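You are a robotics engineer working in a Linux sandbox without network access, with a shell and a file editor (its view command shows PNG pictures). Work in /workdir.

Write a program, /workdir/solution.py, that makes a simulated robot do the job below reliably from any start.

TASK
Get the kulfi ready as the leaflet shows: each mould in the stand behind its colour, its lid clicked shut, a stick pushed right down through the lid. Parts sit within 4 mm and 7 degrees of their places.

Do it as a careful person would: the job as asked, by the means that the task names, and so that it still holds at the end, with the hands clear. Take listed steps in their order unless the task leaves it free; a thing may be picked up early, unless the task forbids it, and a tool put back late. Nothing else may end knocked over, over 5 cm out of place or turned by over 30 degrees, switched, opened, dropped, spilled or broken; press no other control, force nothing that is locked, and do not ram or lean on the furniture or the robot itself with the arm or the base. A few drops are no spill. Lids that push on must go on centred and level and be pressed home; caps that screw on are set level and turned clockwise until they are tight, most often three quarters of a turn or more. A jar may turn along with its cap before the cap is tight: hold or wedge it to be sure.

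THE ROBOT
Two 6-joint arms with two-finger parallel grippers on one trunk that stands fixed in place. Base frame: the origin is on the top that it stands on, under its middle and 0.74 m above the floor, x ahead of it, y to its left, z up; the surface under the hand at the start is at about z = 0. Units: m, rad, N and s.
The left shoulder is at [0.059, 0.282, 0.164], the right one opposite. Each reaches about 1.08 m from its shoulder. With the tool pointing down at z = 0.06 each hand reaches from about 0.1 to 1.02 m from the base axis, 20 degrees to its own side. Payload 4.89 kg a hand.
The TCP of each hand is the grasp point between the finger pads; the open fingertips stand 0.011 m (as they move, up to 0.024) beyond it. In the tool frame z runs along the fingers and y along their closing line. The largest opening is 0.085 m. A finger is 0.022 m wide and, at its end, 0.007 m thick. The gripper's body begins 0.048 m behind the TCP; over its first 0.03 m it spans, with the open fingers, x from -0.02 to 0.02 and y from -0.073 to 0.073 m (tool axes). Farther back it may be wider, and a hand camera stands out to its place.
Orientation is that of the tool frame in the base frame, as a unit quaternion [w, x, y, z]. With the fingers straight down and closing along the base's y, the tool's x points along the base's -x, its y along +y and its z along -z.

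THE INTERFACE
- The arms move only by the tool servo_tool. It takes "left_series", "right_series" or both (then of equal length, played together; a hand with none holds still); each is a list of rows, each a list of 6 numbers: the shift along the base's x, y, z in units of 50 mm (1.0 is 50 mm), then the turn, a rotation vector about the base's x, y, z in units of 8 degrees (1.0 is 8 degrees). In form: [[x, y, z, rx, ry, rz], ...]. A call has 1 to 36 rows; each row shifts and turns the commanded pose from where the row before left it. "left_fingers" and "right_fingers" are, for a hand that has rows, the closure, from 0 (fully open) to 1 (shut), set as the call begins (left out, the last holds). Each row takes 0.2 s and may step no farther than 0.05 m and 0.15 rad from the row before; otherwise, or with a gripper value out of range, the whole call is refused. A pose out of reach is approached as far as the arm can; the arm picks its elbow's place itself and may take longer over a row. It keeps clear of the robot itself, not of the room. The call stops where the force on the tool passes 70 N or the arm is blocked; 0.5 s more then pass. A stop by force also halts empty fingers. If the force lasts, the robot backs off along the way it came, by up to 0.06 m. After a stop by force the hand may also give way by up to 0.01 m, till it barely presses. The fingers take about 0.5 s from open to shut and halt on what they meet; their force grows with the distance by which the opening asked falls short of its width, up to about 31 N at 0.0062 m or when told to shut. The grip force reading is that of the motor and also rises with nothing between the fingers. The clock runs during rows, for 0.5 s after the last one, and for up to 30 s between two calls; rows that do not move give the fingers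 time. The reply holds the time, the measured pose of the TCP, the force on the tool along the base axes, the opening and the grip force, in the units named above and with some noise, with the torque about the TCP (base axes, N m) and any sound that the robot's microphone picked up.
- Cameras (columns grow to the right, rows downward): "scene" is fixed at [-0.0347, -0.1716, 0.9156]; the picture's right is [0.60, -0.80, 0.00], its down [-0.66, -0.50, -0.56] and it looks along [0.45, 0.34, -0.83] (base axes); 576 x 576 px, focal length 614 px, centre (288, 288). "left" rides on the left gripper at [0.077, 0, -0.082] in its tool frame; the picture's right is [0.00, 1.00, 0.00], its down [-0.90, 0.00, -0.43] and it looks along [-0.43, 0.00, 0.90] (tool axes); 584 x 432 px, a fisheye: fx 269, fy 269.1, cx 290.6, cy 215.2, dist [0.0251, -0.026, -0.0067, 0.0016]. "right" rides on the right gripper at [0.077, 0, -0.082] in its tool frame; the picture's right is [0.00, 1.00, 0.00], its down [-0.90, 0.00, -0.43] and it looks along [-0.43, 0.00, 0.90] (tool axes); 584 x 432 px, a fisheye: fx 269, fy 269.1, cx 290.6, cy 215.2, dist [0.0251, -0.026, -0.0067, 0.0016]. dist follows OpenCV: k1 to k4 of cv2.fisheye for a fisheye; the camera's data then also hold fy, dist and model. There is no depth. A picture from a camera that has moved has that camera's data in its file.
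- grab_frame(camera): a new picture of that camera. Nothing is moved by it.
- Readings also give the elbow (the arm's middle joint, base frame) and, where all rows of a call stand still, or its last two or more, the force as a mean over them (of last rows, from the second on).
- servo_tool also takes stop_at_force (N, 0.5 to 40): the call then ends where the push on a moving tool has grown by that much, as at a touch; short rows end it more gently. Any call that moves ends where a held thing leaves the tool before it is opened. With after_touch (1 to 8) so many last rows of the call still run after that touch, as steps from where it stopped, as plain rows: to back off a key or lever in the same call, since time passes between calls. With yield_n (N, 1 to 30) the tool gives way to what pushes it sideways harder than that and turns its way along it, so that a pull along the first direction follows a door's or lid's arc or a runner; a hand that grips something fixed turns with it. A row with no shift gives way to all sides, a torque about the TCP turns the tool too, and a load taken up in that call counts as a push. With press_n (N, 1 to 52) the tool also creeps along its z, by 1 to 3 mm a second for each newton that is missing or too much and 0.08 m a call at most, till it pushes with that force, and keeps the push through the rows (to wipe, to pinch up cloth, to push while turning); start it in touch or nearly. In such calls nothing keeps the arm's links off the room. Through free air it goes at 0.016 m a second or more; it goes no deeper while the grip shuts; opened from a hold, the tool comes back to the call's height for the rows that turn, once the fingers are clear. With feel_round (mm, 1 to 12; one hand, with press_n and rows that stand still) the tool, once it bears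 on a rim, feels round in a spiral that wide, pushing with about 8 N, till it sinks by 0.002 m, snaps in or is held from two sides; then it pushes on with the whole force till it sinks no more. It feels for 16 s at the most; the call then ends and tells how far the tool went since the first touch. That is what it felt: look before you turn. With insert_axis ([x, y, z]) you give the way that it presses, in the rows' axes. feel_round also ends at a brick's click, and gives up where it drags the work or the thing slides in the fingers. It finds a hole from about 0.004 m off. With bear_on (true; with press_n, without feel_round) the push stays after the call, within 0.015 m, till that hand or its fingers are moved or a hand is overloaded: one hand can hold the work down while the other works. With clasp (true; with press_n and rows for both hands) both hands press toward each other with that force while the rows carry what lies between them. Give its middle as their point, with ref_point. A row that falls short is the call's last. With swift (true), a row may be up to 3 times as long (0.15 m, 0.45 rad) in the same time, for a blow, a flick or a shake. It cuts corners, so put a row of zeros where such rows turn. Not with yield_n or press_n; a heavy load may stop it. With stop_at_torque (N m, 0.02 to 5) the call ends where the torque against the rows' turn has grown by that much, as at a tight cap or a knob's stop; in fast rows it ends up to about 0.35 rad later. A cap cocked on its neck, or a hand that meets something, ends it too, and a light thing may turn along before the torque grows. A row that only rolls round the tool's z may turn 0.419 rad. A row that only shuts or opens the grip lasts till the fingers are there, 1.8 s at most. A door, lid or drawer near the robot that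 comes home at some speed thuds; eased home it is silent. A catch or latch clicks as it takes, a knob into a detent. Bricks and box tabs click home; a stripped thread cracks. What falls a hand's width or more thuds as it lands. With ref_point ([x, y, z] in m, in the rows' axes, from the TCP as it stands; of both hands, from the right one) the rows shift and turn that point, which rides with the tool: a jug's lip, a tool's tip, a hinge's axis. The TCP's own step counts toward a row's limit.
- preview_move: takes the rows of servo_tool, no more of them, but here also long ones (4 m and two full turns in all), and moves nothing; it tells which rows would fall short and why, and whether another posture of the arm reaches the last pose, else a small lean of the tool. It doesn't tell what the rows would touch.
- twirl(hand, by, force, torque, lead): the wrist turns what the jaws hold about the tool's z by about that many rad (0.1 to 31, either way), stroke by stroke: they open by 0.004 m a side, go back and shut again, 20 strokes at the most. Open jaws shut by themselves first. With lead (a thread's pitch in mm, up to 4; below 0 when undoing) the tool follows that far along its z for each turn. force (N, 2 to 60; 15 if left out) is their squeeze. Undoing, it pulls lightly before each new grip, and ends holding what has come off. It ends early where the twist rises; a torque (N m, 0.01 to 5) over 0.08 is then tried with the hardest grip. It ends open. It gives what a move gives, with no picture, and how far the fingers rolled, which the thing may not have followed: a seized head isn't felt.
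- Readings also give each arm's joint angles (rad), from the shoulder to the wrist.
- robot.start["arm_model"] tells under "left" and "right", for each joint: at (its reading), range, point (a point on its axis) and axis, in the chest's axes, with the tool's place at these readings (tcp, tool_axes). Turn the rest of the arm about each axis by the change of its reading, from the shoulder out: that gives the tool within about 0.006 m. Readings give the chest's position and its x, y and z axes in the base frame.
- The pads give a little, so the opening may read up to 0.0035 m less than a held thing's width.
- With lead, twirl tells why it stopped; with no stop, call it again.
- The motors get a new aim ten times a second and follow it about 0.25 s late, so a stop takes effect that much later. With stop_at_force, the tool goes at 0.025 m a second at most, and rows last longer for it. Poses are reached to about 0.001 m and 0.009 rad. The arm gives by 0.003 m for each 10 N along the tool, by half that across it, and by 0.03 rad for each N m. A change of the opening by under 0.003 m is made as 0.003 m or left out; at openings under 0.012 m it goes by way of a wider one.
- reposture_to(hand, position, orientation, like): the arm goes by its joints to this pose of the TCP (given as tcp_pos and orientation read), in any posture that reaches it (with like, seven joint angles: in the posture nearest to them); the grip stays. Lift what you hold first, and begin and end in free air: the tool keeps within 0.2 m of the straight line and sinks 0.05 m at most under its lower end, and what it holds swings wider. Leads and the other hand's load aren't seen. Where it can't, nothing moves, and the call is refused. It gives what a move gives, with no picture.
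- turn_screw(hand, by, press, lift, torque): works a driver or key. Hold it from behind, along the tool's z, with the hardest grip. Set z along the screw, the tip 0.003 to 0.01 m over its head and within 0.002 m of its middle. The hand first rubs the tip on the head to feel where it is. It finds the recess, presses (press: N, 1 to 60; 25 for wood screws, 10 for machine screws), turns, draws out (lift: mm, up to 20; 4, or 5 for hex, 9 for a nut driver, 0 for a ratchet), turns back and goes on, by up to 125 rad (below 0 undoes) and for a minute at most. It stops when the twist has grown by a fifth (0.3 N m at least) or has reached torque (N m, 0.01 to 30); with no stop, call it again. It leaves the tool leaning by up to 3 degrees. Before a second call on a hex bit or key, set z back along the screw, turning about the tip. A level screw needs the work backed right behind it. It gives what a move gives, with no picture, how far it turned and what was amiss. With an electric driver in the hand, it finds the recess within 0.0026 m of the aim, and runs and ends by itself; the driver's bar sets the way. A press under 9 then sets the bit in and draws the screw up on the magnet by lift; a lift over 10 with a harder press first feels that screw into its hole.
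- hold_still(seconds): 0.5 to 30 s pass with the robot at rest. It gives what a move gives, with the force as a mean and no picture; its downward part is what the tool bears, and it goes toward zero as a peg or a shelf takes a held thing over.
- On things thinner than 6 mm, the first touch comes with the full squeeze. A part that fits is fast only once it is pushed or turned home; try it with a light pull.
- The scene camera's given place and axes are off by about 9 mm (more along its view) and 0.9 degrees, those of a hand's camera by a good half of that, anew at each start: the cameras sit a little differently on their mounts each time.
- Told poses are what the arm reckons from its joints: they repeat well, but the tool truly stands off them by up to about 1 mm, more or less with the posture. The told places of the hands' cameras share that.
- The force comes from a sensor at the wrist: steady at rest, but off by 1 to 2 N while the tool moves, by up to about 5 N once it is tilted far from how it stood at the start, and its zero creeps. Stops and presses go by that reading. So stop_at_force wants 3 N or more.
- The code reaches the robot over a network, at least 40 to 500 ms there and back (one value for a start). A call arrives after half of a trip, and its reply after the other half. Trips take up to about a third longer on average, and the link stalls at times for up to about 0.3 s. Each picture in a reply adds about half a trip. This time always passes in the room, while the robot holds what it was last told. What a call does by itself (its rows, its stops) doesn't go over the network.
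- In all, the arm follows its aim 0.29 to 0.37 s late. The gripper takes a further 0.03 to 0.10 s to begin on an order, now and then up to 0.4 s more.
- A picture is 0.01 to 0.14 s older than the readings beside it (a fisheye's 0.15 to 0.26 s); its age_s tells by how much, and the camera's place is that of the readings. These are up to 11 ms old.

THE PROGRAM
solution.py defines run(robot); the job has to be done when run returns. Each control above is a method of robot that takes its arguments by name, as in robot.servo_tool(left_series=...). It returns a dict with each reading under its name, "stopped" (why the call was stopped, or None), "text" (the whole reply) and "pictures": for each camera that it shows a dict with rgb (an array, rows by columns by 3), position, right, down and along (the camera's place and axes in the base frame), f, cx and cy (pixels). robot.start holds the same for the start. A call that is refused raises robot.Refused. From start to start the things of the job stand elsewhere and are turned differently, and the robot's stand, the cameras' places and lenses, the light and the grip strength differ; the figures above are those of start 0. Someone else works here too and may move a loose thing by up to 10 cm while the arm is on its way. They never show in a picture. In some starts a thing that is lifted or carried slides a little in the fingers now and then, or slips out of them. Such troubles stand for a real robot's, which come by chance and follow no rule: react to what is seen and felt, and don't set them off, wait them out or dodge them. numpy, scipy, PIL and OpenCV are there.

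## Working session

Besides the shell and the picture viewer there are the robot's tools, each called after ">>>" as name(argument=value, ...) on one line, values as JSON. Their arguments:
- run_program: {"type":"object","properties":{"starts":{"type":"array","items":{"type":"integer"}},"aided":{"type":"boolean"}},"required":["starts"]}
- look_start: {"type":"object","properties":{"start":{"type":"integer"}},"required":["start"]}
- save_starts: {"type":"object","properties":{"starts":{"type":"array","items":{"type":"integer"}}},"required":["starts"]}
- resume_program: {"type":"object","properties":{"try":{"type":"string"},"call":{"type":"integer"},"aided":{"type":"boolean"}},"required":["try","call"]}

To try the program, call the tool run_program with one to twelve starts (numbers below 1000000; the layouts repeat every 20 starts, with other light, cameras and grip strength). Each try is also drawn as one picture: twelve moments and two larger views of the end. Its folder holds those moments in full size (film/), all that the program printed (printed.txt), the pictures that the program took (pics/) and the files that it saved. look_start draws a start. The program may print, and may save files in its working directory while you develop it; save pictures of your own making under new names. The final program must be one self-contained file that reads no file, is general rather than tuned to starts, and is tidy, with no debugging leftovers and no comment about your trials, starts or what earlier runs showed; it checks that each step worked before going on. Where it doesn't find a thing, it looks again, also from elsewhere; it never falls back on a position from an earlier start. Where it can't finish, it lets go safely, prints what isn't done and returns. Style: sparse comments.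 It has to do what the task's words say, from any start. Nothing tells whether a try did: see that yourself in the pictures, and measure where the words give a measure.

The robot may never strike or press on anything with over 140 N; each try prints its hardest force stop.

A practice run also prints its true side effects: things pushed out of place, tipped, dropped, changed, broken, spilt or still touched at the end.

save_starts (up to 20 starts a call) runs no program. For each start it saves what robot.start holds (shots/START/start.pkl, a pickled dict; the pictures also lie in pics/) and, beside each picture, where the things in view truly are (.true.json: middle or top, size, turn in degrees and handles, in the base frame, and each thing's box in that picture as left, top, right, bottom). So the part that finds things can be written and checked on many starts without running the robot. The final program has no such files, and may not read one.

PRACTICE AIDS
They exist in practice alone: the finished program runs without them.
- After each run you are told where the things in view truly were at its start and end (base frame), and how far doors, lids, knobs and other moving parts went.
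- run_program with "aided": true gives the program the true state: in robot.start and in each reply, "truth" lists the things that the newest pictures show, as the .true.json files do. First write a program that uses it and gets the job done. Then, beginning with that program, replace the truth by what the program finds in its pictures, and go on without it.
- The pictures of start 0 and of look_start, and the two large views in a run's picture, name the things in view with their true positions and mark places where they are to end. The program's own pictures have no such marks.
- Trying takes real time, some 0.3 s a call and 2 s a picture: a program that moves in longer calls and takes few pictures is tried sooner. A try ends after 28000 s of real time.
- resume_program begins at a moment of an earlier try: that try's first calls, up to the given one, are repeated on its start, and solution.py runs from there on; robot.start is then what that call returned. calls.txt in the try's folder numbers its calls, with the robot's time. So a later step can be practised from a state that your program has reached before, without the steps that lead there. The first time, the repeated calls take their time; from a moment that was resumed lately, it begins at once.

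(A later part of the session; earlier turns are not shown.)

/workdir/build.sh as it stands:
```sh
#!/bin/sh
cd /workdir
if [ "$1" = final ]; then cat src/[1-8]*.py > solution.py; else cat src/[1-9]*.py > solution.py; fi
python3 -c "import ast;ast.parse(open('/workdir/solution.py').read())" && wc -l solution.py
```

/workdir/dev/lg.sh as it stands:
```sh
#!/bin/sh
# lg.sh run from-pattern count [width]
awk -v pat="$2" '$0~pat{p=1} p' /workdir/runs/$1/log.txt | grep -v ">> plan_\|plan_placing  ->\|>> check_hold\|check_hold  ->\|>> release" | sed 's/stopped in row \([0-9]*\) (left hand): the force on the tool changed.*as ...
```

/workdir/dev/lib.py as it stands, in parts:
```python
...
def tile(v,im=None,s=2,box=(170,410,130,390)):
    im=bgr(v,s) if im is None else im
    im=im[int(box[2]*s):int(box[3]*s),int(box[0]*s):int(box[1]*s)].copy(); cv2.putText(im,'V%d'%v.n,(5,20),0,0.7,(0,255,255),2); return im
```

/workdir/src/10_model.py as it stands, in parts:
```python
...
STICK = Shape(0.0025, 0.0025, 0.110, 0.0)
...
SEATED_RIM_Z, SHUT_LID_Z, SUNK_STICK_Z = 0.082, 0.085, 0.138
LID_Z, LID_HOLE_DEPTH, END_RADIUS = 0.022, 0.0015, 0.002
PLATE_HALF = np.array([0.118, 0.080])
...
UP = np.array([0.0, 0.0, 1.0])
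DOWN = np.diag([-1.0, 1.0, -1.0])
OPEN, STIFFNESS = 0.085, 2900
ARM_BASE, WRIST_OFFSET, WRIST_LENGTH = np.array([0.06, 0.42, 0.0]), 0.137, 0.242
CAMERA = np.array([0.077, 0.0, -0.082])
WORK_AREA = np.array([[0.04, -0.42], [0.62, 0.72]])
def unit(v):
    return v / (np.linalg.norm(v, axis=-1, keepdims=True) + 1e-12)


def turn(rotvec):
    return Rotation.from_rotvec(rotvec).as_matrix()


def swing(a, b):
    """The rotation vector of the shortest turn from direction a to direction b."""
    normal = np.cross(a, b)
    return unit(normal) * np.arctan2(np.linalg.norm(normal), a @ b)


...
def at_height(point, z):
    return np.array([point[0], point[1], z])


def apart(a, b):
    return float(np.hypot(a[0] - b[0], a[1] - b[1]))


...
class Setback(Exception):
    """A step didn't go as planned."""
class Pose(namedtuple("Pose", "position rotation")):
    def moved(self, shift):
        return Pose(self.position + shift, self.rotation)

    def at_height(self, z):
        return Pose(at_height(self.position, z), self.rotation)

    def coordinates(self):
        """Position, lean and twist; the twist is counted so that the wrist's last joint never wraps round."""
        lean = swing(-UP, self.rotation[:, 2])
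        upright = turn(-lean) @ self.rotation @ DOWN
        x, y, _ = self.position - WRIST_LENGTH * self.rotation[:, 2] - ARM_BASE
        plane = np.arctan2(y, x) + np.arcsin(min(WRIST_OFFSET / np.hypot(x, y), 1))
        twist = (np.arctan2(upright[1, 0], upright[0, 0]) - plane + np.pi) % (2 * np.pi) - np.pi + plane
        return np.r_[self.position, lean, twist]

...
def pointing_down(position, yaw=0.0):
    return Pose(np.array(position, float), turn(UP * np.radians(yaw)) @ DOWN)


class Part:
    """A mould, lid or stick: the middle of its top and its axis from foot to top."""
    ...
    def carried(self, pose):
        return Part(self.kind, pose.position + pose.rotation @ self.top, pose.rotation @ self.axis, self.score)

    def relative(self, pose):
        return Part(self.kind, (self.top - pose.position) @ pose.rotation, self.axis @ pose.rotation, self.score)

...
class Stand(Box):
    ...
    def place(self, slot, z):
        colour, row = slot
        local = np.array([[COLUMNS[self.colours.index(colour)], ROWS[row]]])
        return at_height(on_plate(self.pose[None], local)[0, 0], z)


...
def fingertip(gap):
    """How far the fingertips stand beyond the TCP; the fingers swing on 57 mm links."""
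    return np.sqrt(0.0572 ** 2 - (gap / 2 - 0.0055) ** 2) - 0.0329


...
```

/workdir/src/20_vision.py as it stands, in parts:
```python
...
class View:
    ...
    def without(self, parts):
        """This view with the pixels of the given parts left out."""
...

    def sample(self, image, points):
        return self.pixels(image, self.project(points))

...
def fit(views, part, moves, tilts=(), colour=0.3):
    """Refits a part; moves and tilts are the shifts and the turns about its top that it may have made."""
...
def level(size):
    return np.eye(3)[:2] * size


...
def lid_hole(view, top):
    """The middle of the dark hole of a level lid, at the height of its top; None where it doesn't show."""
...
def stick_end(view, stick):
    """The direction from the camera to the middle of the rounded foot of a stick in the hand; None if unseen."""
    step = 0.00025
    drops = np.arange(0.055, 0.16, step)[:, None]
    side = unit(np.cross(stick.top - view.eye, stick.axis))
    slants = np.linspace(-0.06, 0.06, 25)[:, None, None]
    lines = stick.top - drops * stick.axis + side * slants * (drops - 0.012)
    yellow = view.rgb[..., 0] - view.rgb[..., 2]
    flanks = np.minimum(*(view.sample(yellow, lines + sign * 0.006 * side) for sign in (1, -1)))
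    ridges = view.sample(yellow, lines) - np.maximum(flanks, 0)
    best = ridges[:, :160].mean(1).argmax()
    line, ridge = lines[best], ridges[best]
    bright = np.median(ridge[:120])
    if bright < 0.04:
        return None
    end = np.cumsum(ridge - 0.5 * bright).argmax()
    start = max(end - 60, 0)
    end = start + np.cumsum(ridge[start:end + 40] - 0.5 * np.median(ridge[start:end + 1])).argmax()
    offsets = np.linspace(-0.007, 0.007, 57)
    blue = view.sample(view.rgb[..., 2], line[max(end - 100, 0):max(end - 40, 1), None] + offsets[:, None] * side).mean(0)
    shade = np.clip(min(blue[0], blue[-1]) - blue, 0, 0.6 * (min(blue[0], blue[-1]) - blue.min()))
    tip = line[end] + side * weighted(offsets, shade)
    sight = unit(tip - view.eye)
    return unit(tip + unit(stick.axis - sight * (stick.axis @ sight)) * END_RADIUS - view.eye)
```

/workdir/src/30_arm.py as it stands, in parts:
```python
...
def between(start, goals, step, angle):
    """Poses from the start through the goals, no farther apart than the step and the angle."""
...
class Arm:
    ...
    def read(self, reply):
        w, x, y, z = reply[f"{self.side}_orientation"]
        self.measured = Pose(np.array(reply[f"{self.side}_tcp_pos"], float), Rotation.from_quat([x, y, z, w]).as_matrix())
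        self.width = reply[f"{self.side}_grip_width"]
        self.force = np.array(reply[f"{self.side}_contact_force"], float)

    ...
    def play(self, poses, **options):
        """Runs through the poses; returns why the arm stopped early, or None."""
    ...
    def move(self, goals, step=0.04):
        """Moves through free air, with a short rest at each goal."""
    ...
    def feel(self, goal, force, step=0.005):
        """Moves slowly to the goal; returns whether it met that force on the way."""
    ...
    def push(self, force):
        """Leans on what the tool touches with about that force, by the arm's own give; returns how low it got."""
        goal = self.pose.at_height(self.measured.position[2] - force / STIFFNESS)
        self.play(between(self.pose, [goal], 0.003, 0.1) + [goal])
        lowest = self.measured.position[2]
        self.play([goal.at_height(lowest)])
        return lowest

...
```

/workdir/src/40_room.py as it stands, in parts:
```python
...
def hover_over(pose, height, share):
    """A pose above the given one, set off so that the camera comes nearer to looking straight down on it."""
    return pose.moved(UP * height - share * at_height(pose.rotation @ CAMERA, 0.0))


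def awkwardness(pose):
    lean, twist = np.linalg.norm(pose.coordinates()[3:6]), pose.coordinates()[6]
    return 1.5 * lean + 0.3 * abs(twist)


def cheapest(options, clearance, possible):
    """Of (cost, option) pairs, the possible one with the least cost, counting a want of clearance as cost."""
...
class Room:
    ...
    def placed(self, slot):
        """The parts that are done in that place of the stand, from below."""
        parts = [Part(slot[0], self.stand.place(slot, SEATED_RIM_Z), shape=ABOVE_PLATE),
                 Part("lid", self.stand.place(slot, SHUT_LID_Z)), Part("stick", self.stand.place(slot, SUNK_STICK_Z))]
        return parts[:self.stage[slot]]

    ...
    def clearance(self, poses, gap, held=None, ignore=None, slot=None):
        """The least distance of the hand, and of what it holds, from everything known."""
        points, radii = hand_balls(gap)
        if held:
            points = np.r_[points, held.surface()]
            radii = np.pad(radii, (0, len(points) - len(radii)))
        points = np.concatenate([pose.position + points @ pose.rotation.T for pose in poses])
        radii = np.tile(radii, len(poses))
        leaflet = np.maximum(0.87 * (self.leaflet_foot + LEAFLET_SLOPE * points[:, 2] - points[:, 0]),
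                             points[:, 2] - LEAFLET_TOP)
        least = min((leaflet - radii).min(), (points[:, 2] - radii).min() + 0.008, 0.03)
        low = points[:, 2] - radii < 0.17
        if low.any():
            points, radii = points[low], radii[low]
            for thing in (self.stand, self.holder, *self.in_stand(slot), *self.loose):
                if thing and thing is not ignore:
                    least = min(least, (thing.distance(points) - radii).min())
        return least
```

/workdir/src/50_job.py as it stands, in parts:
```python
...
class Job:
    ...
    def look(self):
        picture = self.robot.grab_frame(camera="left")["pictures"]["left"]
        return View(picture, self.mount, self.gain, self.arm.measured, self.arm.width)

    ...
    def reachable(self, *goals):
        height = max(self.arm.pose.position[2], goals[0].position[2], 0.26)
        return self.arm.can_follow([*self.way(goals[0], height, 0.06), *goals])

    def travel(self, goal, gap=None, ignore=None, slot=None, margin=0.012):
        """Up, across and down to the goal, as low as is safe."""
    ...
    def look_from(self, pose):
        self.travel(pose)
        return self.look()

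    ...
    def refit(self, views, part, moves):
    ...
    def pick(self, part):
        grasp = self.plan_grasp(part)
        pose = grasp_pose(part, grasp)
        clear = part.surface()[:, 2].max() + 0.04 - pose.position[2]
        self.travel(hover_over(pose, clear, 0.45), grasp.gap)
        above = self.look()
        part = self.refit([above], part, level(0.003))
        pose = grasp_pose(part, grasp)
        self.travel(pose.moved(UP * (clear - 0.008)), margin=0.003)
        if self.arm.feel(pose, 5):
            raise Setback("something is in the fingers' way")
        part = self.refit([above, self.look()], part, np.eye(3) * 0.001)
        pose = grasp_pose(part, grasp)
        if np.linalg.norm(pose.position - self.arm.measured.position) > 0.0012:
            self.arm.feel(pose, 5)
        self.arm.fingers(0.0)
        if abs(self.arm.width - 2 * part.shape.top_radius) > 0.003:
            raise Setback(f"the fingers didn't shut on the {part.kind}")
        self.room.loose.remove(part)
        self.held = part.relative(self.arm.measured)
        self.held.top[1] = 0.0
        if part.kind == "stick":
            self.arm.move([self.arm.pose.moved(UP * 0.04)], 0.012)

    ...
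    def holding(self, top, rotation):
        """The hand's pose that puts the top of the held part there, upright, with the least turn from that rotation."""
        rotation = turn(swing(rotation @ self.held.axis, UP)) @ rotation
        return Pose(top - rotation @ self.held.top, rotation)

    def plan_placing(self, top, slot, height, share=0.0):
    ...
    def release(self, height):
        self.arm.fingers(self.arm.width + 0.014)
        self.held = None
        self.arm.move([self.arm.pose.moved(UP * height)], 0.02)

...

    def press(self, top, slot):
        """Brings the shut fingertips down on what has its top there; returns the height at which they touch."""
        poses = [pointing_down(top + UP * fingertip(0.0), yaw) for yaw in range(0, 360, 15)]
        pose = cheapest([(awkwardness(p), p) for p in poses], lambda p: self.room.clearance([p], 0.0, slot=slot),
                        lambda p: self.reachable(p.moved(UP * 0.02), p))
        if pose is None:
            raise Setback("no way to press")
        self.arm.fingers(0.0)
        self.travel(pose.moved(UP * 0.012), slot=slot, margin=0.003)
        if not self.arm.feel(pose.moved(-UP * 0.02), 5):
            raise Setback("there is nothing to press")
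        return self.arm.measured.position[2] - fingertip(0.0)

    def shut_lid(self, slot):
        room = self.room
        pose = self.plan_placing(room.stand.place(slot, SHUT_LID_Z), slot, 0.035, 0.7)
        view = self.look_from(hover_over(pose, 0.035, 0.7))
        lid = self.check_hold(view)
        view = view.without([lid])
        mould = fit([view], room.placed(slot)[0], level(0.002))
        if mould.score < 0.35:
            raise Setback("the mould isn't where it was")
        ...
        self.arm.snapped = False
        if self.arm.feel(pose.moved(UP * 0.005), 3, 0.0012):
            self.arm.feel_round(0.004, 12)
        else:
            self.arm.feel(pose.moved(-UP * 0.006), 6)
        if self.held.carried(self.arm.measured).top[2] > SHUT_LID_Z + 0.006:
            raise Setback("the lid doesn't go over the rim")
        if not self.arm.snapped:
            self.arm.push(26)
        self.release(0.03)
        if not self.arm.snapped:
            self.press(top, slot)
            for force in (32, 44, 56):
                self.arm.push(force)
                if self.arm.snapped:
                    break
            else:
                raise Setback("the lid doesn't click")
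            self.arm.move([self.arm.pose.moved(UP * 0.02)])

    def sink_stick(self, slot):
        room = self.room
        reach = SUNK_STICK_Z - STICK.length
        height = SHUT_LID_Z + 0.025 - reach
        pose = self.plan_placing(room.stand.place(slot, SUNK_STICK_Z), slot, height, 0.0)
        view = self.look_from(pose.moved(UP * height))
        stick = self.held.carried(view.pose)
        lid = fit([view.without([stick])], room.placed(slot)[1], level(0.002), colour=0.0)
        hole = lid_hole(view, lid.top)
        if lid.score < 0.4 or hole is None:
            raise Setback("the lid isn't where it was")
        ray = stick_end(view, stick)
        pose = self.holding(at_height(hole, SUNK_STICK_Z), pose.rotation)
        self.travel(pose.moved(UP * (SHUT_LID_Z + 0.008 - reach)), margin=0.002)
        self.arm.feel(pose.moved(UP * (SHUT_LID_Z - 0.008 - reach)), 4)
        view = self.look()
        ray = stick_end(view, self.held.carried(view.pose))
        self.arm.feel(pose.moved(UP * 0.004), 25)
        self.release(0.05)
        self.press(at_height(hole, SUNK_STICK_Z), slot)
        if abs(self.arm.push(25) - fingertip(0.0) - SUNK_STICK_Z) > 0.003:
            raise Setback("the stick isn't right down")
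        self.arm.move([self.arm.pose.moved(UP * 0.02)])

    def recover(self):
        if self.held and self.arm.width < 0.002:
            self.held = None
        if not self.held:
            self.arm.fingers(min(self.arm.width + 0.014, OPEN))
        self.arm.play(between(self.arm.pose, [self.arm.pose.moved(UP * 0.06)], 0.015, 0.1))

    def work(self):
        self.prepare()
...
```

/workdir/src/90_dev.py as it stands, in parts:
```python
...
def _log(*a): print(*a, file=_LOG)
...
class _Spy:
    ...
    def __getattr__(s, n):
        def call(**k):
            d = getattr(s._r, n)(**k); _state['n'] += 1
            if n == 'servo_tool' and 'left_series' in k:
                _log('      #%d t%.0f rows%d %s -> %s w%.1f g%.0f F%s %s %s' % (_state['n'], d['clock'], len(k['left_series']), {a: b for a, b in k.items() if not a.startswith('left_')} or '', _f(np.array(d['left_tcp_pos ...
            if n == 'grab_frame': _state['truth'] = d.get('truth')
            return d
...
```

View /workdir/dev/m1.png

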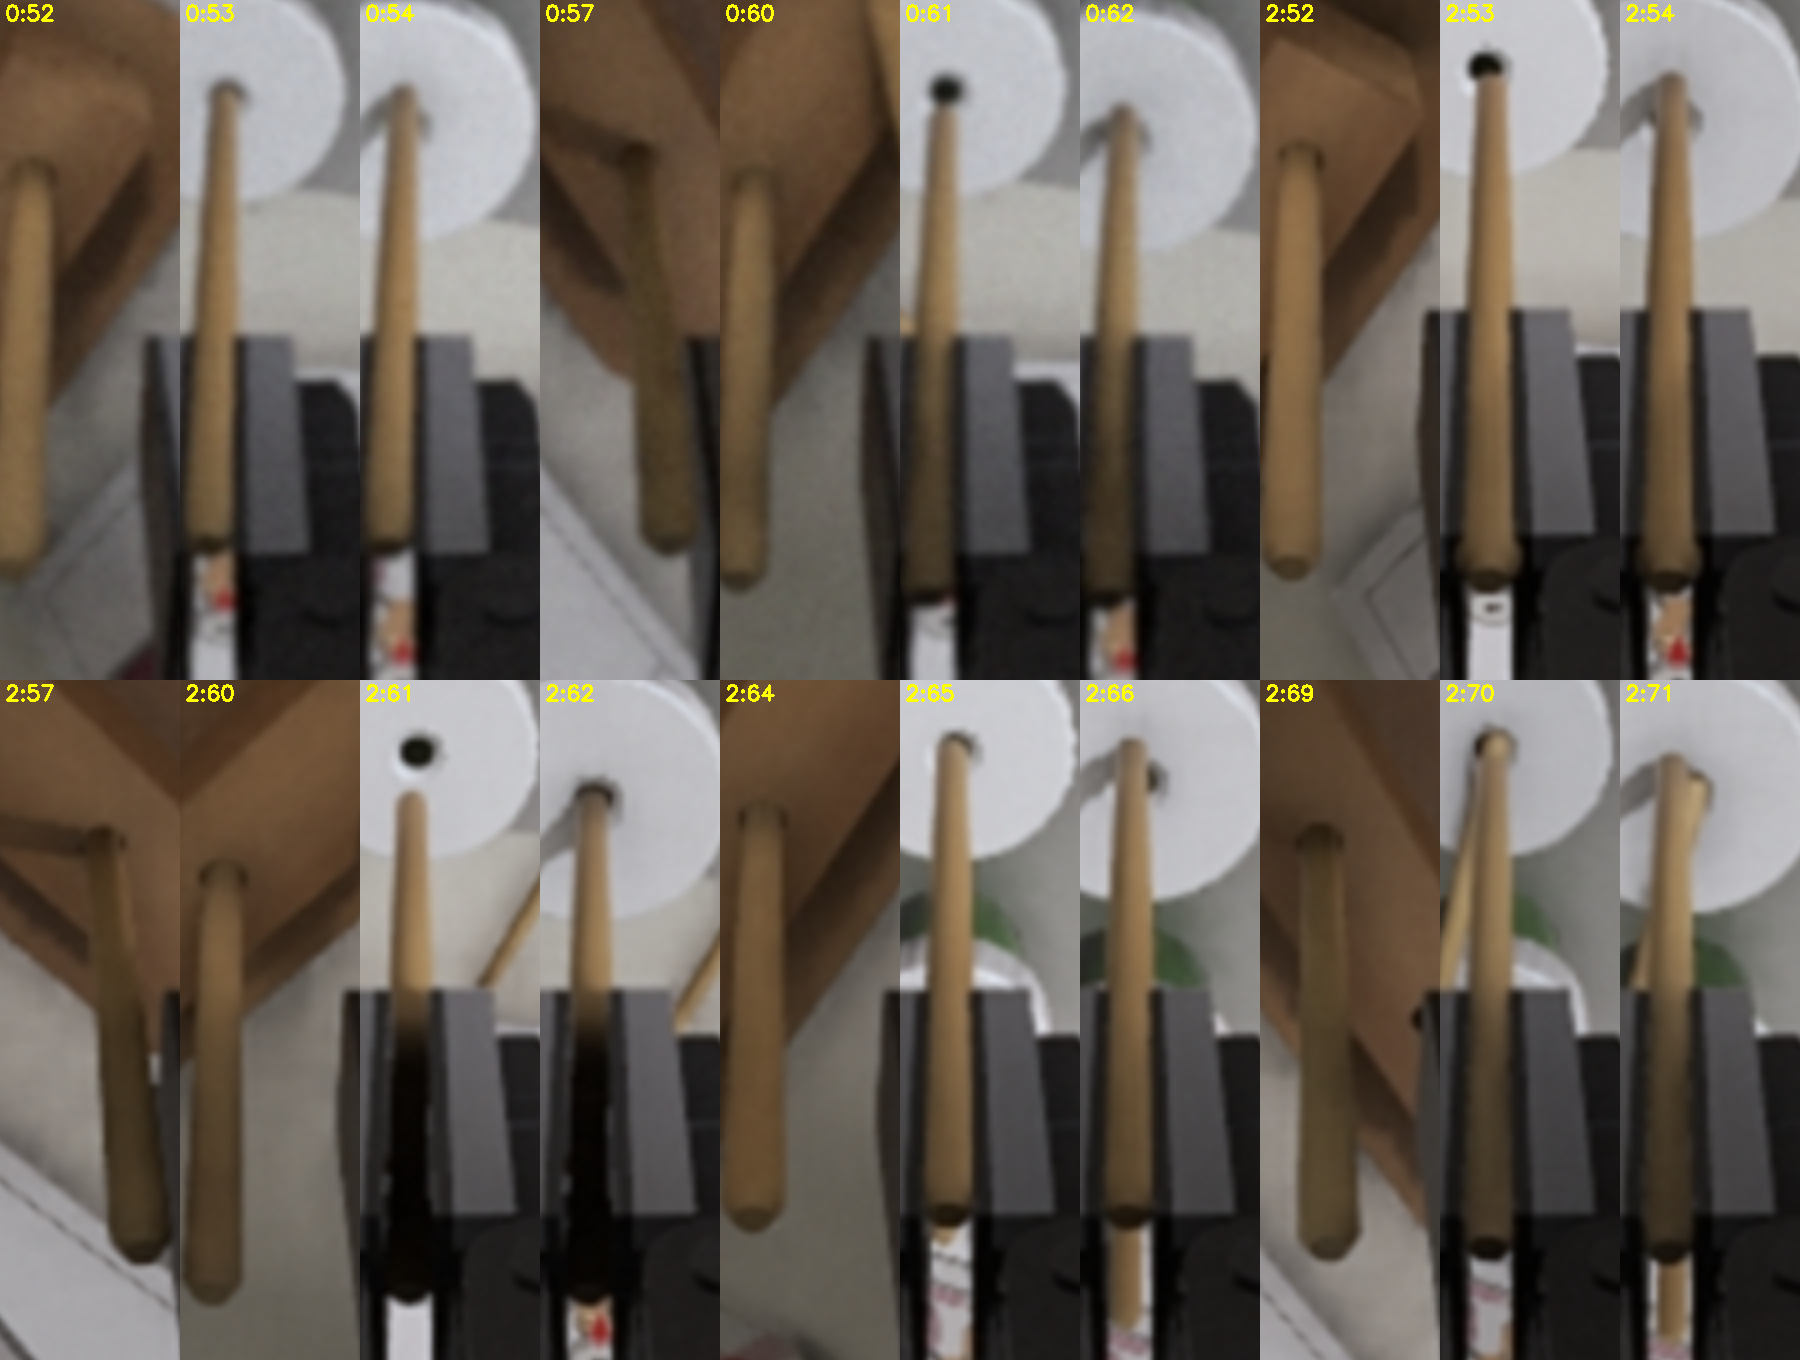

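```bash
cd /workdir && python3 - <<'E'
import re
def sub(f,a,b):
    s=open(f).read(); assert s.count(a)==1,(f,a,s.count(a)); open(f,'w').write(s.replace(a,b))
M='src/10_model.py'; V='src/20_vision.py'; A='src/30_arm.py'; R='src/40_room.py'; J='src/50_job.py'; D='src/90_dev.py'
sub(M,'''    def coordinates(self):
        """Position, lean and twist; the twist is counted so that the wrist's last joint never wraps round."""
        lean = swing(-UP, self.rotation[:, 2])
        upright = turn(-lean) @ self.rotation @ DOWN
        x, y, _ = self.position - WRIST_LENGTH * self.rotation[:, 2] - ARM_BASE
        plane = np.arctan2(y, x) + np.arcsin(min(WRIST_OFFSET / np.hypot(x, y), 1))
''','''    def twisted(self, angle):
        return Pose(self.position, turn(UP * angle) @ self.rotation)

    def arm_plane(self):
        """The angle of the arm's first joint."""
        x, y, _ = self.position - WRIST_LENGTH * self.rotation[:, 2] - ARM_BASE
        return np.arctan2(y, x) + np.arcsin(min(WRIST_OFFSET / np.hypot(x, y), 1))

    def coordinates(self):
        """Position, lean and twist; the twist is counted so that the wrist's last joint never wraps round."""
        lean, plane = swing(-UP, self.rotation[:, 2]), self.arm_plane()
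        upright = turn(-lean) @ self.rotation @ DOWN
''')
sub(M,'END_RADIUS = 0.022, 0.0015, 0.002','END_RADIUS = 0.022, 0.0015, 0.0016')
sub(M,'CAMERA = np','''SHOULDER = np.array([[0.088 * np.sin(a), -out, 0.164 - 0.088 * np.cos(a)]
                     for a in np.linspace(-1.05, 1.05, 9) for out in np.linspace(0.08, 0.215, 9)])
CAMERA = np''')
sub(R,'''        points = np.concatenate([pose.position + points @ pose.rotation.T for pose in poses])
        radii = np.tile(radii, len(poses))
''','''        shoulder = [ARM_BASE + SHOULDER @ turn(UP * pose.arm_plane()).T for pose in poses]
        points = np.concatenate([pose.position + points @ pose.rotation.T for pose in poses] + shoulder)
        radii = np.r_[np.tile(radii, len(poses)), np.zeros(len(poses) * len(SHOULDER))]
''')
sub(V,'''    def sample(self, image, points):''','''    def meet(self, ray, z):
        return self.eye + ray * (z - self.eye[2]) / ray[2]

    def sample(self, image, points):''')
sub(J,'''        self.travel(hover_over(pose, clear, 0.45), grasp.gap)
        above = self.look()
        part = self.refit([above], part, level(0.003))
''','''        hovers = [hover_over(pose, clear, 0.45)]
        if part.kind == "stick":
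            hover = pose.moved(UP * (clear - 0.008))
            hovers = [hover.twisted(np.copysign(1.0, -hover.coordinates()[6])), hover]
        self.arm.gap = grasp.gap
        views = [self.look_from(hover) for hover in hovers]
        part = self.refit(views, part, level(0.003))
''')
sub(J,'''        part = self.refit([above, self.look()], part, np.eye(3) * 0.001)
''','''        part = self.refit([*views, self.look()], part, level(0.001) if part.kind == "stick" else np.eye(3) * 0.001)
''')
s=open(J).read()
a=s.index('    def sink_stick'); b=s.index('    def recover')
s=s[:a]+'''    def sight_foot(self, view, z):
        """Where the held stick's foot shows, given its height."""
        ray = stick_end(view, self.held.carried(view.pose))
        if ray is None:
            raise Setback("the stick's foot can't be seen")
        return view.meet(ray, z)

    def correct_stick(self, foot, pose):
        """Takes it that the stick has turned about the pads and slid along itself till its foot is there."""
        pinch = self.held.top - self.held.axis * (self.held.top[2] - 0.005) / self.held.axis[2]
        axis = unit(pose.position + pose.rotation @ pinch - foot)
        self.held = Part("stick", foot + axis * STICK.length, axis).relative(pose)

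    def sink_stick(self, slot):
        room, arm = self.room, self.arm
        height = SHUT_LID_Z + STICK.length - SUNK_STICK_Z
        pose = self.plan_placing(room.stand.place(slot, SUNK_STICK_Z), slot, height + 0.035)
        view = self.look_from(pose.moved(UP * (height + 0.035)))
        stick = self.held.carried(view.pose)
        lid = fit([view.without([stick])], room.placed(slot)[1], level(0.002), colour=0.0)
        hole = lid_hole(view, lid.top)
        if lid.score < 0.4 or hole is None:
            raise Setback("the lid isn't where it was")
        self.correct_stick(self.sight_foot(view, stick.foot[2]), view.pose)
        for attempt in range(4):
            pose = self.holding(hole + UP * STICK.length + (OFFSET() if attempt == 0 else 0), arm.pose.rotation)
            arm.move([pose.moved(UP * 0.018)], 0.01)
            arm.feel(pose.moved(-UP * 0.008), 4, 0.002)
            view = self.look()
            foot = self.sight_foot(view, SHUT_LID_Z)
            if apart(foot, hole) < 0.003:
                break
            self.correct_stick(foot, view.pose)
            arm.move([arm.pose.moved(UP * 0.012)], 0.01)
        else:
            raise Setback("the stick doesn't find the hole")
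        arm.feel(pose.moved(UP * (0.002 - height)), 25)
        self.release(0.05)
        self.look()
        self.press(at_height(hole, SUNK_STICK_Z), slot)
        if abs(arm.push(25) - fingertip(0.0) - SUNK_STICK_Z) > 0.003:
            raise Setback("the stick isn't right down")
        arm.move([arm.pose.moved(UP * 0.02)])

'''+s[b:]
s=s.replace('''        self.arm.play(between(self.arm.pose, [self.arm.pose.moved(UP * 0.06)], 0.015, 0.1))
''','''        self.arm.play(between(self.arm.pose, [self.arm.pose.moved(UP * 0.06)], 0.015, 0.1))
        self.arm.pose = self.arm.measured
''')
open(J,'w').write(s)
sub(D,"""            if n == 'grab_frame'""","""            if n == 'preview_move' and 'left hand would fall short' in d: _log('      preview', str(d['left hand would fall short'])[:150])
            if n == 'servo_tool' and 'short' in d['text']: _log('      text', d['text'][:300].replace('\\n', ' '))
            if n == 'grab_frame'""")
E
cat > dev/extra.py <<'E'
_offs=iter([(0,0),(0.002,0),(-0.003,0),(0,0.003),(0.0045,0),(-0.005,0.002)]+[(0,0)]*20)
def OFFSET():
    o=next(_offs); _log('OFFSET',o); return np.array([*o,0])
E
echo "007_start0 298" > dev/resume.txt; ./build.sh
```

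```text
1246 solution.py
```

>>> resume_program(try="007_start0", call=298, aided=true)

```text
start 0: the program ran to its end; ended at 620 s after 238 calls; force stops 0; side effects: none; picture: runs/008_start0/film.png
truly, at the start (base frame, m): kulfi stand middle [0.317, 0.206, 0.022], turned -100.0 degrees; green mould middle [0.398, 0.467, 0.046], turned -89.0 degrees; bamboo stick middle [0.427, 0.029, 0.064], turned -90.0 degrees; green mould middle [0.287, 0.541, 0.046], turned -89.0 degrees; bamboo stick middle [0.427, -0.007, 0.064], turned -90.0 degrees; orange mould middle [0.289, 0.389, 0.046], turned -89.0 degrees; bamboo stick middle [0.427, -0.043, 0.064], turned -90.0 degrees; orange mould middle [0.397, 0.543, 0.046], turned -89.0 degrees; bamboo stick middle [0.427, -0.079, 0.064], turned -90.0 degrees; pink mould middle [0.288, 0.465, 0.046], turned -89.0 degrees; bamboo stick middle [0.427, -0.115, 0.064], turned -90.0 degrees; pink mould middle [0.41, 0.388, 0.046], turned 38.0 degrees; bamboo stick middle [0.427, -0.151, 0.064], turned -90.0 degrees; mould lid middle [0.259, 0.019, 0.016], turned 90.0 degrees; mould lid middle [0.259, -0.061, 0.016], turned 90.0 degrees; mould lid middle [0.259, -0.141, 0.016], turned 90.0 degrees
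truly, at the end (base frame, m): kulfi stand middle [0.317, 0.206, 0.022], turned -100.0 degrees; green mould middle [0.374, 0.272, 0.045], turned -89.0 degrees; bamboo stick middle [0.374, 0.272, 0.083], turned -29.0 degrees; green mould middle [0.305, 0.286, 0.045], turned -84.0 degrees; bamboo stick middle [0.305, 0.287, 0.083], turned -150.0 degrees; orange mould middle [0.361, 0.199, 0.045], turned -88.0 degrees; bamboo stick middle [0.442, 0.158, 0.003], turned -61.0 degrees; orange mould middle [0.289, 0.212, 0.045], turned -88.0 degrees; bamboo stick middle [0.361, 0.199, 0.083], turned -150.0 degrees; pink mould middle [0.277, 0.137, 0.045], turned -88.0 degrees; bamboo stick middle [0.358, 0.246, 0.047], turned 97.0 degrees; pink mould middle [0.348, 0.125, 0.045], turned 38.0 degrees; bamboo stick middle [0.29, 0.212, 0.083], turned -90.0 degrees; mould lid middle [0.305, 0.286, 0.079], turned 88.0 degrees; mould lid middle [0.289, 0.212, 0.079], turned 105.0 degrees; mould lid middle [0.277, 0.137, 0.079], turned 119.0 degrees
stick ('orange', 0) there is nothing to press
stick ('orange', 1) there is nothing to press
stick ('pink', 0) no stick is left
stick ('pink', 0) no stick is left
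stick ('pink', 0) no stick is left
```

```bash
cd /workdir && dev/lg.sh 008_start0 'pick.*stick' 400 190 | grep -v "rows[0-9]*  -> .*F\[-\?0\.[0-9], -\?0\.[0-9], -\?[01]\.[0-9]\]  *$" | sed 's/bamboo stick/S/g; s/ | .*//' | head -120
```

```text
>> pick [stick[(426.9 28.6 119.0) s0.64]] call 0
plan_grasp  -> G[[0.87 0.5  0.  ] 0 0.025] 
LOOK V0 P[(427.4 29.0 151.3) lean0,-0 tw-3] held None S [0.427, 0.029, 0.064] t0 z[0.009, 0.119]
LOOK V1 P[(427.3 29.0 151.2) lean0,-0 tw-60] held None S [0.427, 0.029, 0.064] t0 z[0.009, 0.119]
fit_stick [[V0, V1], stick[(426.9 28.6 119.0) s0.64]] -> stick[(429.3 29.3 119.0) s0.68] 
#12 t359 rows10 {'F': 5} -> (429.7 29.3 107.0) w24.8 g0 F[-0.7, 0.1, 0.8]  
LOOK V2 P[(429.7 29.3 107.0) lean0,-0 tw-60] held None S [0.427, 0.029, 0.064] t0 z[0.009, 0.119]
fit_stick [[V0, V1, V2], stick[(429.3 29.3 119.0) s0.68]] -> stick[(427.4 29.2 119.0) s0.67] 
#14 t361 rows2 {'F': 5} -> (428.1 29.5 107.2) w24.8 g0 F[-0.2, -0.3, 0.9]  
>> sink_stick [[green, 0]] call 16
LOOK V3 P[(374.4 273.4 217.9) lean0,0 tw0] held stick[(0.2 0.0 -11.9) tilt0.2 s0.67] S [0.374, 0.273, 0.175] t0 z[0.12, 0.23]
fit [[V3], lid[(374.6 273.1 85.0) s0.00]] -> lid[(374.6 273.0 85.0) s0.68] 
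lid_hole [V3, (374.6 273.0 85.0)] -> (374.9 273.0 85.0) 
>> sight_foot [V3, 0.1198] call 20
stick_end [V3, stick[(374.3 273.3 229.8) tilt0.3 s0.67]] -> (402.0 -4.5 -915.6) 
sight_foot  -> (376.1 275.0 119.8) 
>> correct_stick [(376.1 275.0 119.8), P[(374.4 273.4 217.9) lean0,0 tw0]] call 20
OFFSET (0, 0)
#22 t373 rows15 {'F': 4} -> (375.4 273.1 178.3) w5.3 g29 F[0.7, -0.3, -0.1] TOUCH14 
LOOK V4 P[(375.4 273.1 178.3) lean-0,2 tw0] held stick[(0.6 -0.3 -11.9) tilt1.6 s0.00] S [0.374, 0.272, 0.136] t2 z[0.081, 0.191]
>> sight_foot [V4, 0.085] call 23
stick_end [V4, stick[(375.2 272.9 190.2) tilt0.2 s0.00]] -> (379.8 -30.5 -924.6) 
sight_foot  -> (373.2 271.3 85.0) 
#24 t376 rows12 {'F': 25} -> (375.7 273.3 131.1) w5.3 g29 F[0.7, -0.2, 7.0]  
LOOK V5 P[(375.2 273.1 178.1) lean-0,1 tw0] held None S [0.374, 0.273, 0.089] t1 z[0.033, 0.144]
>> press [(374.9 273.0 138.0), [green, 0]] call 27
#32 t384 rows8 {'F': 5} -> (374.9 272.9 167.1) w0.0 g25 F[-0.7, -0.6, 0.6] TOUCH4h 
press  -> 0.1431 
#33 t386 rows4  -> (375.7 273.3 161.8) w0.0 g21 F[-0.8, -0.7, 8.5]  
>> pick [stick[(427.9 -6.6 119.0) s0.50]] call 35
plan_grasp  -> G[[-0.87  0.5   0.  ] 0 0.025] 
LOOK V6 P[(427.8 -6.0 151.4) lean0,-0 tw3] held None S [0.427, -0.007, 0.064] t0 z[0.009, 0.119]
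LOOK V7 P[(427.8 -5.9 151.4) lean0,-0 tw60] held None S [0.427, -0.007, 0.064] t0 z[0.009, 0.119]
fit_stick [[V6, V7], stick[(427.9 -6.6 119.0) s0.50]] -> stick[(428.1 -6.4 119.0) s0.55] 
#48 t399 rows10 {'F': 5} -> (427.9 -6.3 106.7) w24.8 g0 F[-0.3, 0.0, 0.9]  
LOOK V8 P[(427.9 -6.3 106.7) lean0,-0 tw60] held None S [0.427, -0.007, 0.064] t0 z[0.009, 0.119]
fit_stick [[V6, V7, V8], stick[(428.1 -6.4 119.0) s0.55]] -> stick[(428.4 -5.9 119.0) s0.58] 
>> sink_stick [[green, 1]] call 51
#54 t406 rows14  -> (302.6 285.8 217.1) w5.3 g28 F[0.0, -1.0, 0.4]  
LOOK V9 P[(302.6 285.8 217.1) lean0,0 tw0] held stick[(-0.6 0.0 -12.2) tilt0.1 s0.58] S [0.301, 0.285, 0.175] t0 z[0.12, 0.23]
fit [[V9], lid[(303.8 285.9 85.0) s0.00]] -> lid[(305.0 287.5 85.0) s0.72] 
lid_hole [V9, (305.0 287.5 85.0)] -> (305.4 287.3 85.0) 
>> sight_foot [V9, 0.1193] call 55
stick_end [V9, stick[(303.2 285.8 229.3) tilt0.1 s0.58]] -> (399.3 -12.3 -916.7) 
sight_foot  -> (303.1 286.3 119.3) 
>> correct_stick [(303.1 286.3 119.3), P[(302.6 285.8 217.1) lean0,0 tw0]] call 55
OFFSET (0.002, 0)
#57 t411 rows14 {'F': 4} -> (306.5 287.3 178.5) w5.3 g28 F[-0.3, -0.5, 1.2] TOUCH13 
LOOK V10 P[(306.5 287.3 178.5) lean0,0 tw0] held stick[(-0.6 -0.1 -12.2) tilt0.2 s0.00] S [0.305, 0.287, 0.136] t0 z[0.081, 0.191]
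>> sight_foot [V10, 0.085] call 58
stick_end [V10, stick[(307.1 287.2 190.7) tilt0.3 s0.00]] -> (399.8 -16.8 -916.4) 
sight_foot  -> (305.3 287.3 85.0) 
#59 t414 rows12 {'F': 25} -> (307.1 287.6 130.9) w5.3 g28 F[-1.3, -3.4, 8.5]  
#60 t416 rows2  -> (307.1 287.5 130.8) w18.9 g0 F[-0.3, -1.1, 0.8]  
LOOK V11 P[(306.9 287.3 178.1) lean0,0 tw0] held None S [0.305, 0.287, 0.088] t1 z[0.033, 0.144]
>> press [(305.4 287.3 138.0), [green, 1]] call 62
#67 t423 rows8 {'F': 5} -> (305.8 287.7 167.0) w0.0 g25 F[-0.6, -0.3, 0.4] TOUCH4h 
press  -> 0.143 
#68 t425 rows4  -> (305.9 288.0 161.7) w0.0 g21 F[-0.2, -1.7, 9.2]  
#69 t425 rows1  -> (305.1 287.2 162.1) w0.0 g21 F[0.0, -1.0, 2.2]  
>> pick [stick[(425.3 -42.6 119.0) s0.53]] call 70
plan_grasp  -> G[[0.87 0.5  0.  ] 0 0.025] 
LOOK V12 P[(424.5 -42.2 151.4) lean0,-0 tw-3] held None S [0.427, -0.043, 0.064] t0 z[0.009, 0.119]
LOOK V13 P[(424.6 -42.3 151.4) lean0,-0 tw-60] held None S [0.427, -0.043, 0.064] t0 z[0.009, 0.119]
fit_stick [[V12, V13], stick[(425.3 -42.6 119.0) s0.53]] -> stick[(429.5 -43.6 119.0) s0.59] 
#83 t438 rows10 {'F': 5} -> (429.3 -43.7 106.6) w24.8 g0 F[-0.2, -0.8, 0.7]  
LOOK V14 P[(429.3 -43.7 106.6) lean0,-0 tw-60] held None S [0.427, -0.043, 0.064] t0 z[0.009, 0.119]
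fit_stick [[V12, V13, V14], stick[(429.5 -43.6 119.0) s0.59]] -> stick[(429.5 -43.3 119.0) s0.55] 
>> sink_stick [[orange, 0]] call 86
LOOK V15 P[(361.6 199.6 217.2) lean0,0 tw0] held stick[(0.2 0.0 -12.3) s0.55] S [0.36, 0.199, 0.175] t0 z[0.12, 0.23]
fit [[V15], lid[(361.2 199.3 85.0) s0.00]] -> lid[(361.4 200.7 85.0) s0.71] 
lid_hole [V15, (361.4 200.7 85.0)] -> (361.8 200.3 85.0) 
>> sight_foot [V15, 0.1195] call 90
stick_end [V15, stick[(361.4 199.5 229.5) tilt0.3 s0.55]] -> (398.1 -10.7 -917.3) 
sight_foot  -> (362.0 200.1 119.5) 
>> correct_stick [(362.0 200.1 119.5), P[(361.6 199.6 217.2) lean0,0 tw0]] call 90
OFFSET (-0.003, 0)
#92 t450 rows15 {'F': 4} -> (359.2 200.0 182.8) w5.3 g28 F[-0.1, -0.2, 1.8] TOUCH12 
LOOK V16 P[(359.2 200.0 182.8) lean-0,0 tw0] held stick[(0.3 0.0 -12.3) tilt0.3 s0.00] S [0.357, 0.2, 0.14] t1 z[0.085, 0.195]
>> sight_foot [V16, 0.085] call 93
stick_end [V16, stick[(359.0 200.0 195.1) tilt0.1 s0.00]] -> (391.8 -16.0 -919.9) 
sight_foot  -> (359.0 200.2 85.0) 
#94 t453 rows13 {'F': 25} -> (361.1 200.0 145.9) w5.3 g28 F[0.6, -0.4, 2.1] TOUCH12 
LOOK V17 P[(359.2 200.3 195.6) lean-0,0 tw0] held None S [0.375, 0.273, 0.083] t1 z[0.028, 0.138]
>> press [(361.8 200.3 138.0), [orange, 0]] call 97
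#102 t462 rows8 {'F': 5} -> (361.8 200.3 142.2) w0.0 g25 F[-0.3, -0.2, 0.7]  
!! press there is nothing to press
!! sink_stick there is nothing to press
>> recover [] call 102
>> survey [stick] call 104
LOOK V18 P[(290.1 129.8 359.6) lean0,-0 tw-0] held None mould lid [0.277, 0.137, 0.079] t0 z[0.072, 0.085]
>> pick [stick[(426.7 -78.6 119.0) s0.62]] call 107
plan_grasp  -> G[[-0.87  0.5   0.  ] 0 0.025] 
LOOK V19 P[(426.8 -78.2 151.2) lean0,-0 tw3] held None S [0.427, -0.079, 0.064] t0 z[0.009, 0.119]
LOOK V20 P[(426.9 -78.2 151.2) lean0,-0 tw60] held None S [0.427, -0.079, 0.064] t0 z[0.009, 0.119]
fit_stick [[V19, V20], stick[(426.7 -78.6 119.0) s0.62]] -> stick[(429.4 -78.6 119.0) s0.43] 
#119 t480 rows10 {'F': 5} -> (429.8 -79.0 106.4) w24.8 g0 F[0.0, -0.8, 0.7]  
LOOK V21 P[(429.8 -79.0 106.4) lean0,-0 tw60] held None S [0.427, -0.079, 0.064] t0 z[0.009, 0.119]
fit_stick [[V19, V20, V21], stick[(429.4 -78.6 119.0) s0.43]] -> stick[(429.4 -78.5 119.0) s0.44] 
#121 t481 rows2  -> (429.5 -78.9 106.5) w5.3 g28 F[-1.0, -0.3, 0.9]  
>> sink_stick [[orange, 0]] call 122
LOOK V22 P[(361.2 199.3 217.5) lean0,0 tw-0] held stick[(-0.3 0.0 -12.5) tilt0.1 s0.44] S [0.36, 0.199, 0.175] t0 z[0.12, 0.23]
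fit [[V22], lid[(361.2 199.3 85.0) s0.00]] -> lid[(361.2 200.5 85.0) s0.71] 
lid_hole [V22, (361.2 200.5 85.0)] -> (361.4 200.3 85.0) 
>> sight_foot [V22, 0.12] call 126
stick_end [V22, stick[(361.5 199.2 230.0) tilt0.4 s0.44]] -> (397.7 -10.6 -917.4) 
sight_foot  -> (361.5 200.1 120.0) 
>> correct_stick [(361.5 200.1 120.0), P[(361.2 199.3 217.5) lean0,0 tw-0]] call 126
OFFSET (0, 0.003)
#128 t491 rows14 {'F': 4} -> (361.1 203.2 182.5) w5.3 g28 F[-0.1, -0.6, 1.5] TOUCH12 
LOOK V23 P[(361.1 203.2 182.5) lean0,-0 tw-0] held stick[(-0.2 -0.0 -12.5) tilt0.2 s0.00] S [0.359, 0.203, 0.14] t0 z[0.085, 0.195]
>> sight_foot [V23, 0.085] call 129
stick_end [V23, stick[(361.3 203.1 195.0) tilt0.5 s0.00]] -> (399.5 -10.4 -916.7) 
sight_foot  -> (361.9 204.3 85.0) 
>> correct_stick [(361.9 204.3 85.0), P[(361.1 203.2 182.5) lean0,-0 tw-0]] call 129
#132 t497 rows14 {'F': 4} -> (362.6 199.8 178.9) w5.3 g29 F[-0.3, -0.5, 1.4] TOUCH13 
LOOK V24 P[(362.6 199.8 178.9) lean0,0 tw0] held stick[(-0.1 -0.1 -12.5) tilt0.4 s0.00] S [0.361, 0.2, 0.136] t1 z[0.081, 0.191]
>> sight_foot [V24, 0.085] call 133
stick_end [V24, stick[(362.8 199.7 191.4) tilt0.2 s0.00]] -> (389.9 -19.8 -920.6) 
sight_foot  -> (360.1 199.4 85.0) 
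```

```bash
cd /workdir && python3 - <<'E'
def sub(f,a,b):
    s=open(f).read(); assert s.count(a)==1,(f,a,s.count(a)); open(f,'w').write(s.replace(a,b))
M='src/10_model.py'; V='src/20_vision.py'; A='src/30_arm.py'; R='src/40_room.py'; J='src/50_job.py'; D='src/90_dev.py'
sub(M,'LID_Z, LID_HOLE_DEPTH, END_RADIUS = 0.022, 0.0015, 0.0016','LID_Z, LID_HOLE_DEPTH = 0.022, 0.0015')
sub(M,'OPEN, STIFFNESS = 0.085, 2900','OPEN, PALM, STIFFNESS = 0.085, 0.05, 2900')
s=open(V).read(); a=s.index('    offsets = np.linspace(-0.007')
s=s[:a]+'    return unit(stick.top - drops[end] * stick.axis - view.eye)\n'
s=s.replace('''    best = ridges[:, :160].mean(1).argmax()
    line, ridge = lines[best], ridges[best]
''','''    ridge = ridges[ridges[:, :160].mean(1).argmax()]
''').replace('slants = np.linspace(-0.06, 0.06, 25)','slants = np.linspace(-0.03, 0.03, 13)').replace('to the middle of the rounded foot','to the foot')
open(V,'w').write(s)
s=open(J).read()
a=s.index('    def press'); b=s.index('    def shut_lid')
s=s[:a]+'''    def point_at(self, top, slot, height):
        """Brings the shut fingertips that high over the point; returns the pose in which they would touch it."""
        poses = [pointing_down(top + UP * fingertip(0.0), yaw) for yaw in range(0, 360, 15)]
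        pose = cheapest([(awkwardness(p), p) for p in poses], lambda p: self.room.clearance([p], 0.0, slot=slot),
                        lambda p: self.reachable(p.moved(UP * height), p))
        if pose is None:
            raise Setback("no way to press")
        self.travel(pose.moved(UP * height), 0.0, slot=slot, margin=0.003)
        return pose

'''+s[b:]
s=s.replace('''            self.press(top, slot)
''','''            if not self.arm.feel(self.point_at(top, slot, 0.012).moved(-UP * 0.01), 5):
                raise Setback("there is no lid to press")
''').replace('''            self.arm.push(26)
        self.release(0.03)''','''            self.arm.push(26)
        self.release(0.035)''')
a=s.index('        for attempt in range(4):'); b=s.index('    def recover')
s=s[:a]+'''        for attempt in range(6):
            pose = self.holding(hole + UP * STICK.length + (OFFSET() if attempt == 0 else 0), arm.pose.rotation)
            arm.move([pose.moved(UP * 0.018)], 0.01)
            arm.feel(pose.moved(-UP * 0.008), 4, 0.002)
            view = self.look()
            foot = self.sight_foot(view, SHUT_LID_Z)
            if apart(foot, hole) < 0.006 and arm.measured.position[2] < pose.position[2] - 0.002:
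                break
            self.correct_stick(foot, view.pose)
            arm.move([arm.pose.moved(UP * 0.012)], 0.01)
        else:
            raise Setback("the stick doesn't find the hole")
        arm.feel(pose.at_height(max(pose.position[2] - height, SHUT_LID_Z + 0.03)), 35)
        if arm.measured.position[2] + PALM > SHUT_LID_Z + STICK.length - 0.008:
            self.held.top -= self.held.axis * (self.held.top[2] + PALM) / self.held.axis[2]
            raise Setback("the stick has slid up between the fingers")
        self.release(PALM + 0.03)
        self.look()
        pose = self.point_at(at_height(hole, SUNK_STICK_Z), slot, PALM)
        arm.feel(pose.moved(-UP * 0.007), 30)
        if abs(arm.measured.position[2] - pose.position[2]) > 0.003:
            raise Setback("the stick isn't right down")
        arm.move([pose.moved(UP * 0.02)])

'''+s[b:]
open(J,'w').write(s)
E
rm dev/extra.py; ./build.sh
```

```text
1242 solution.py
```

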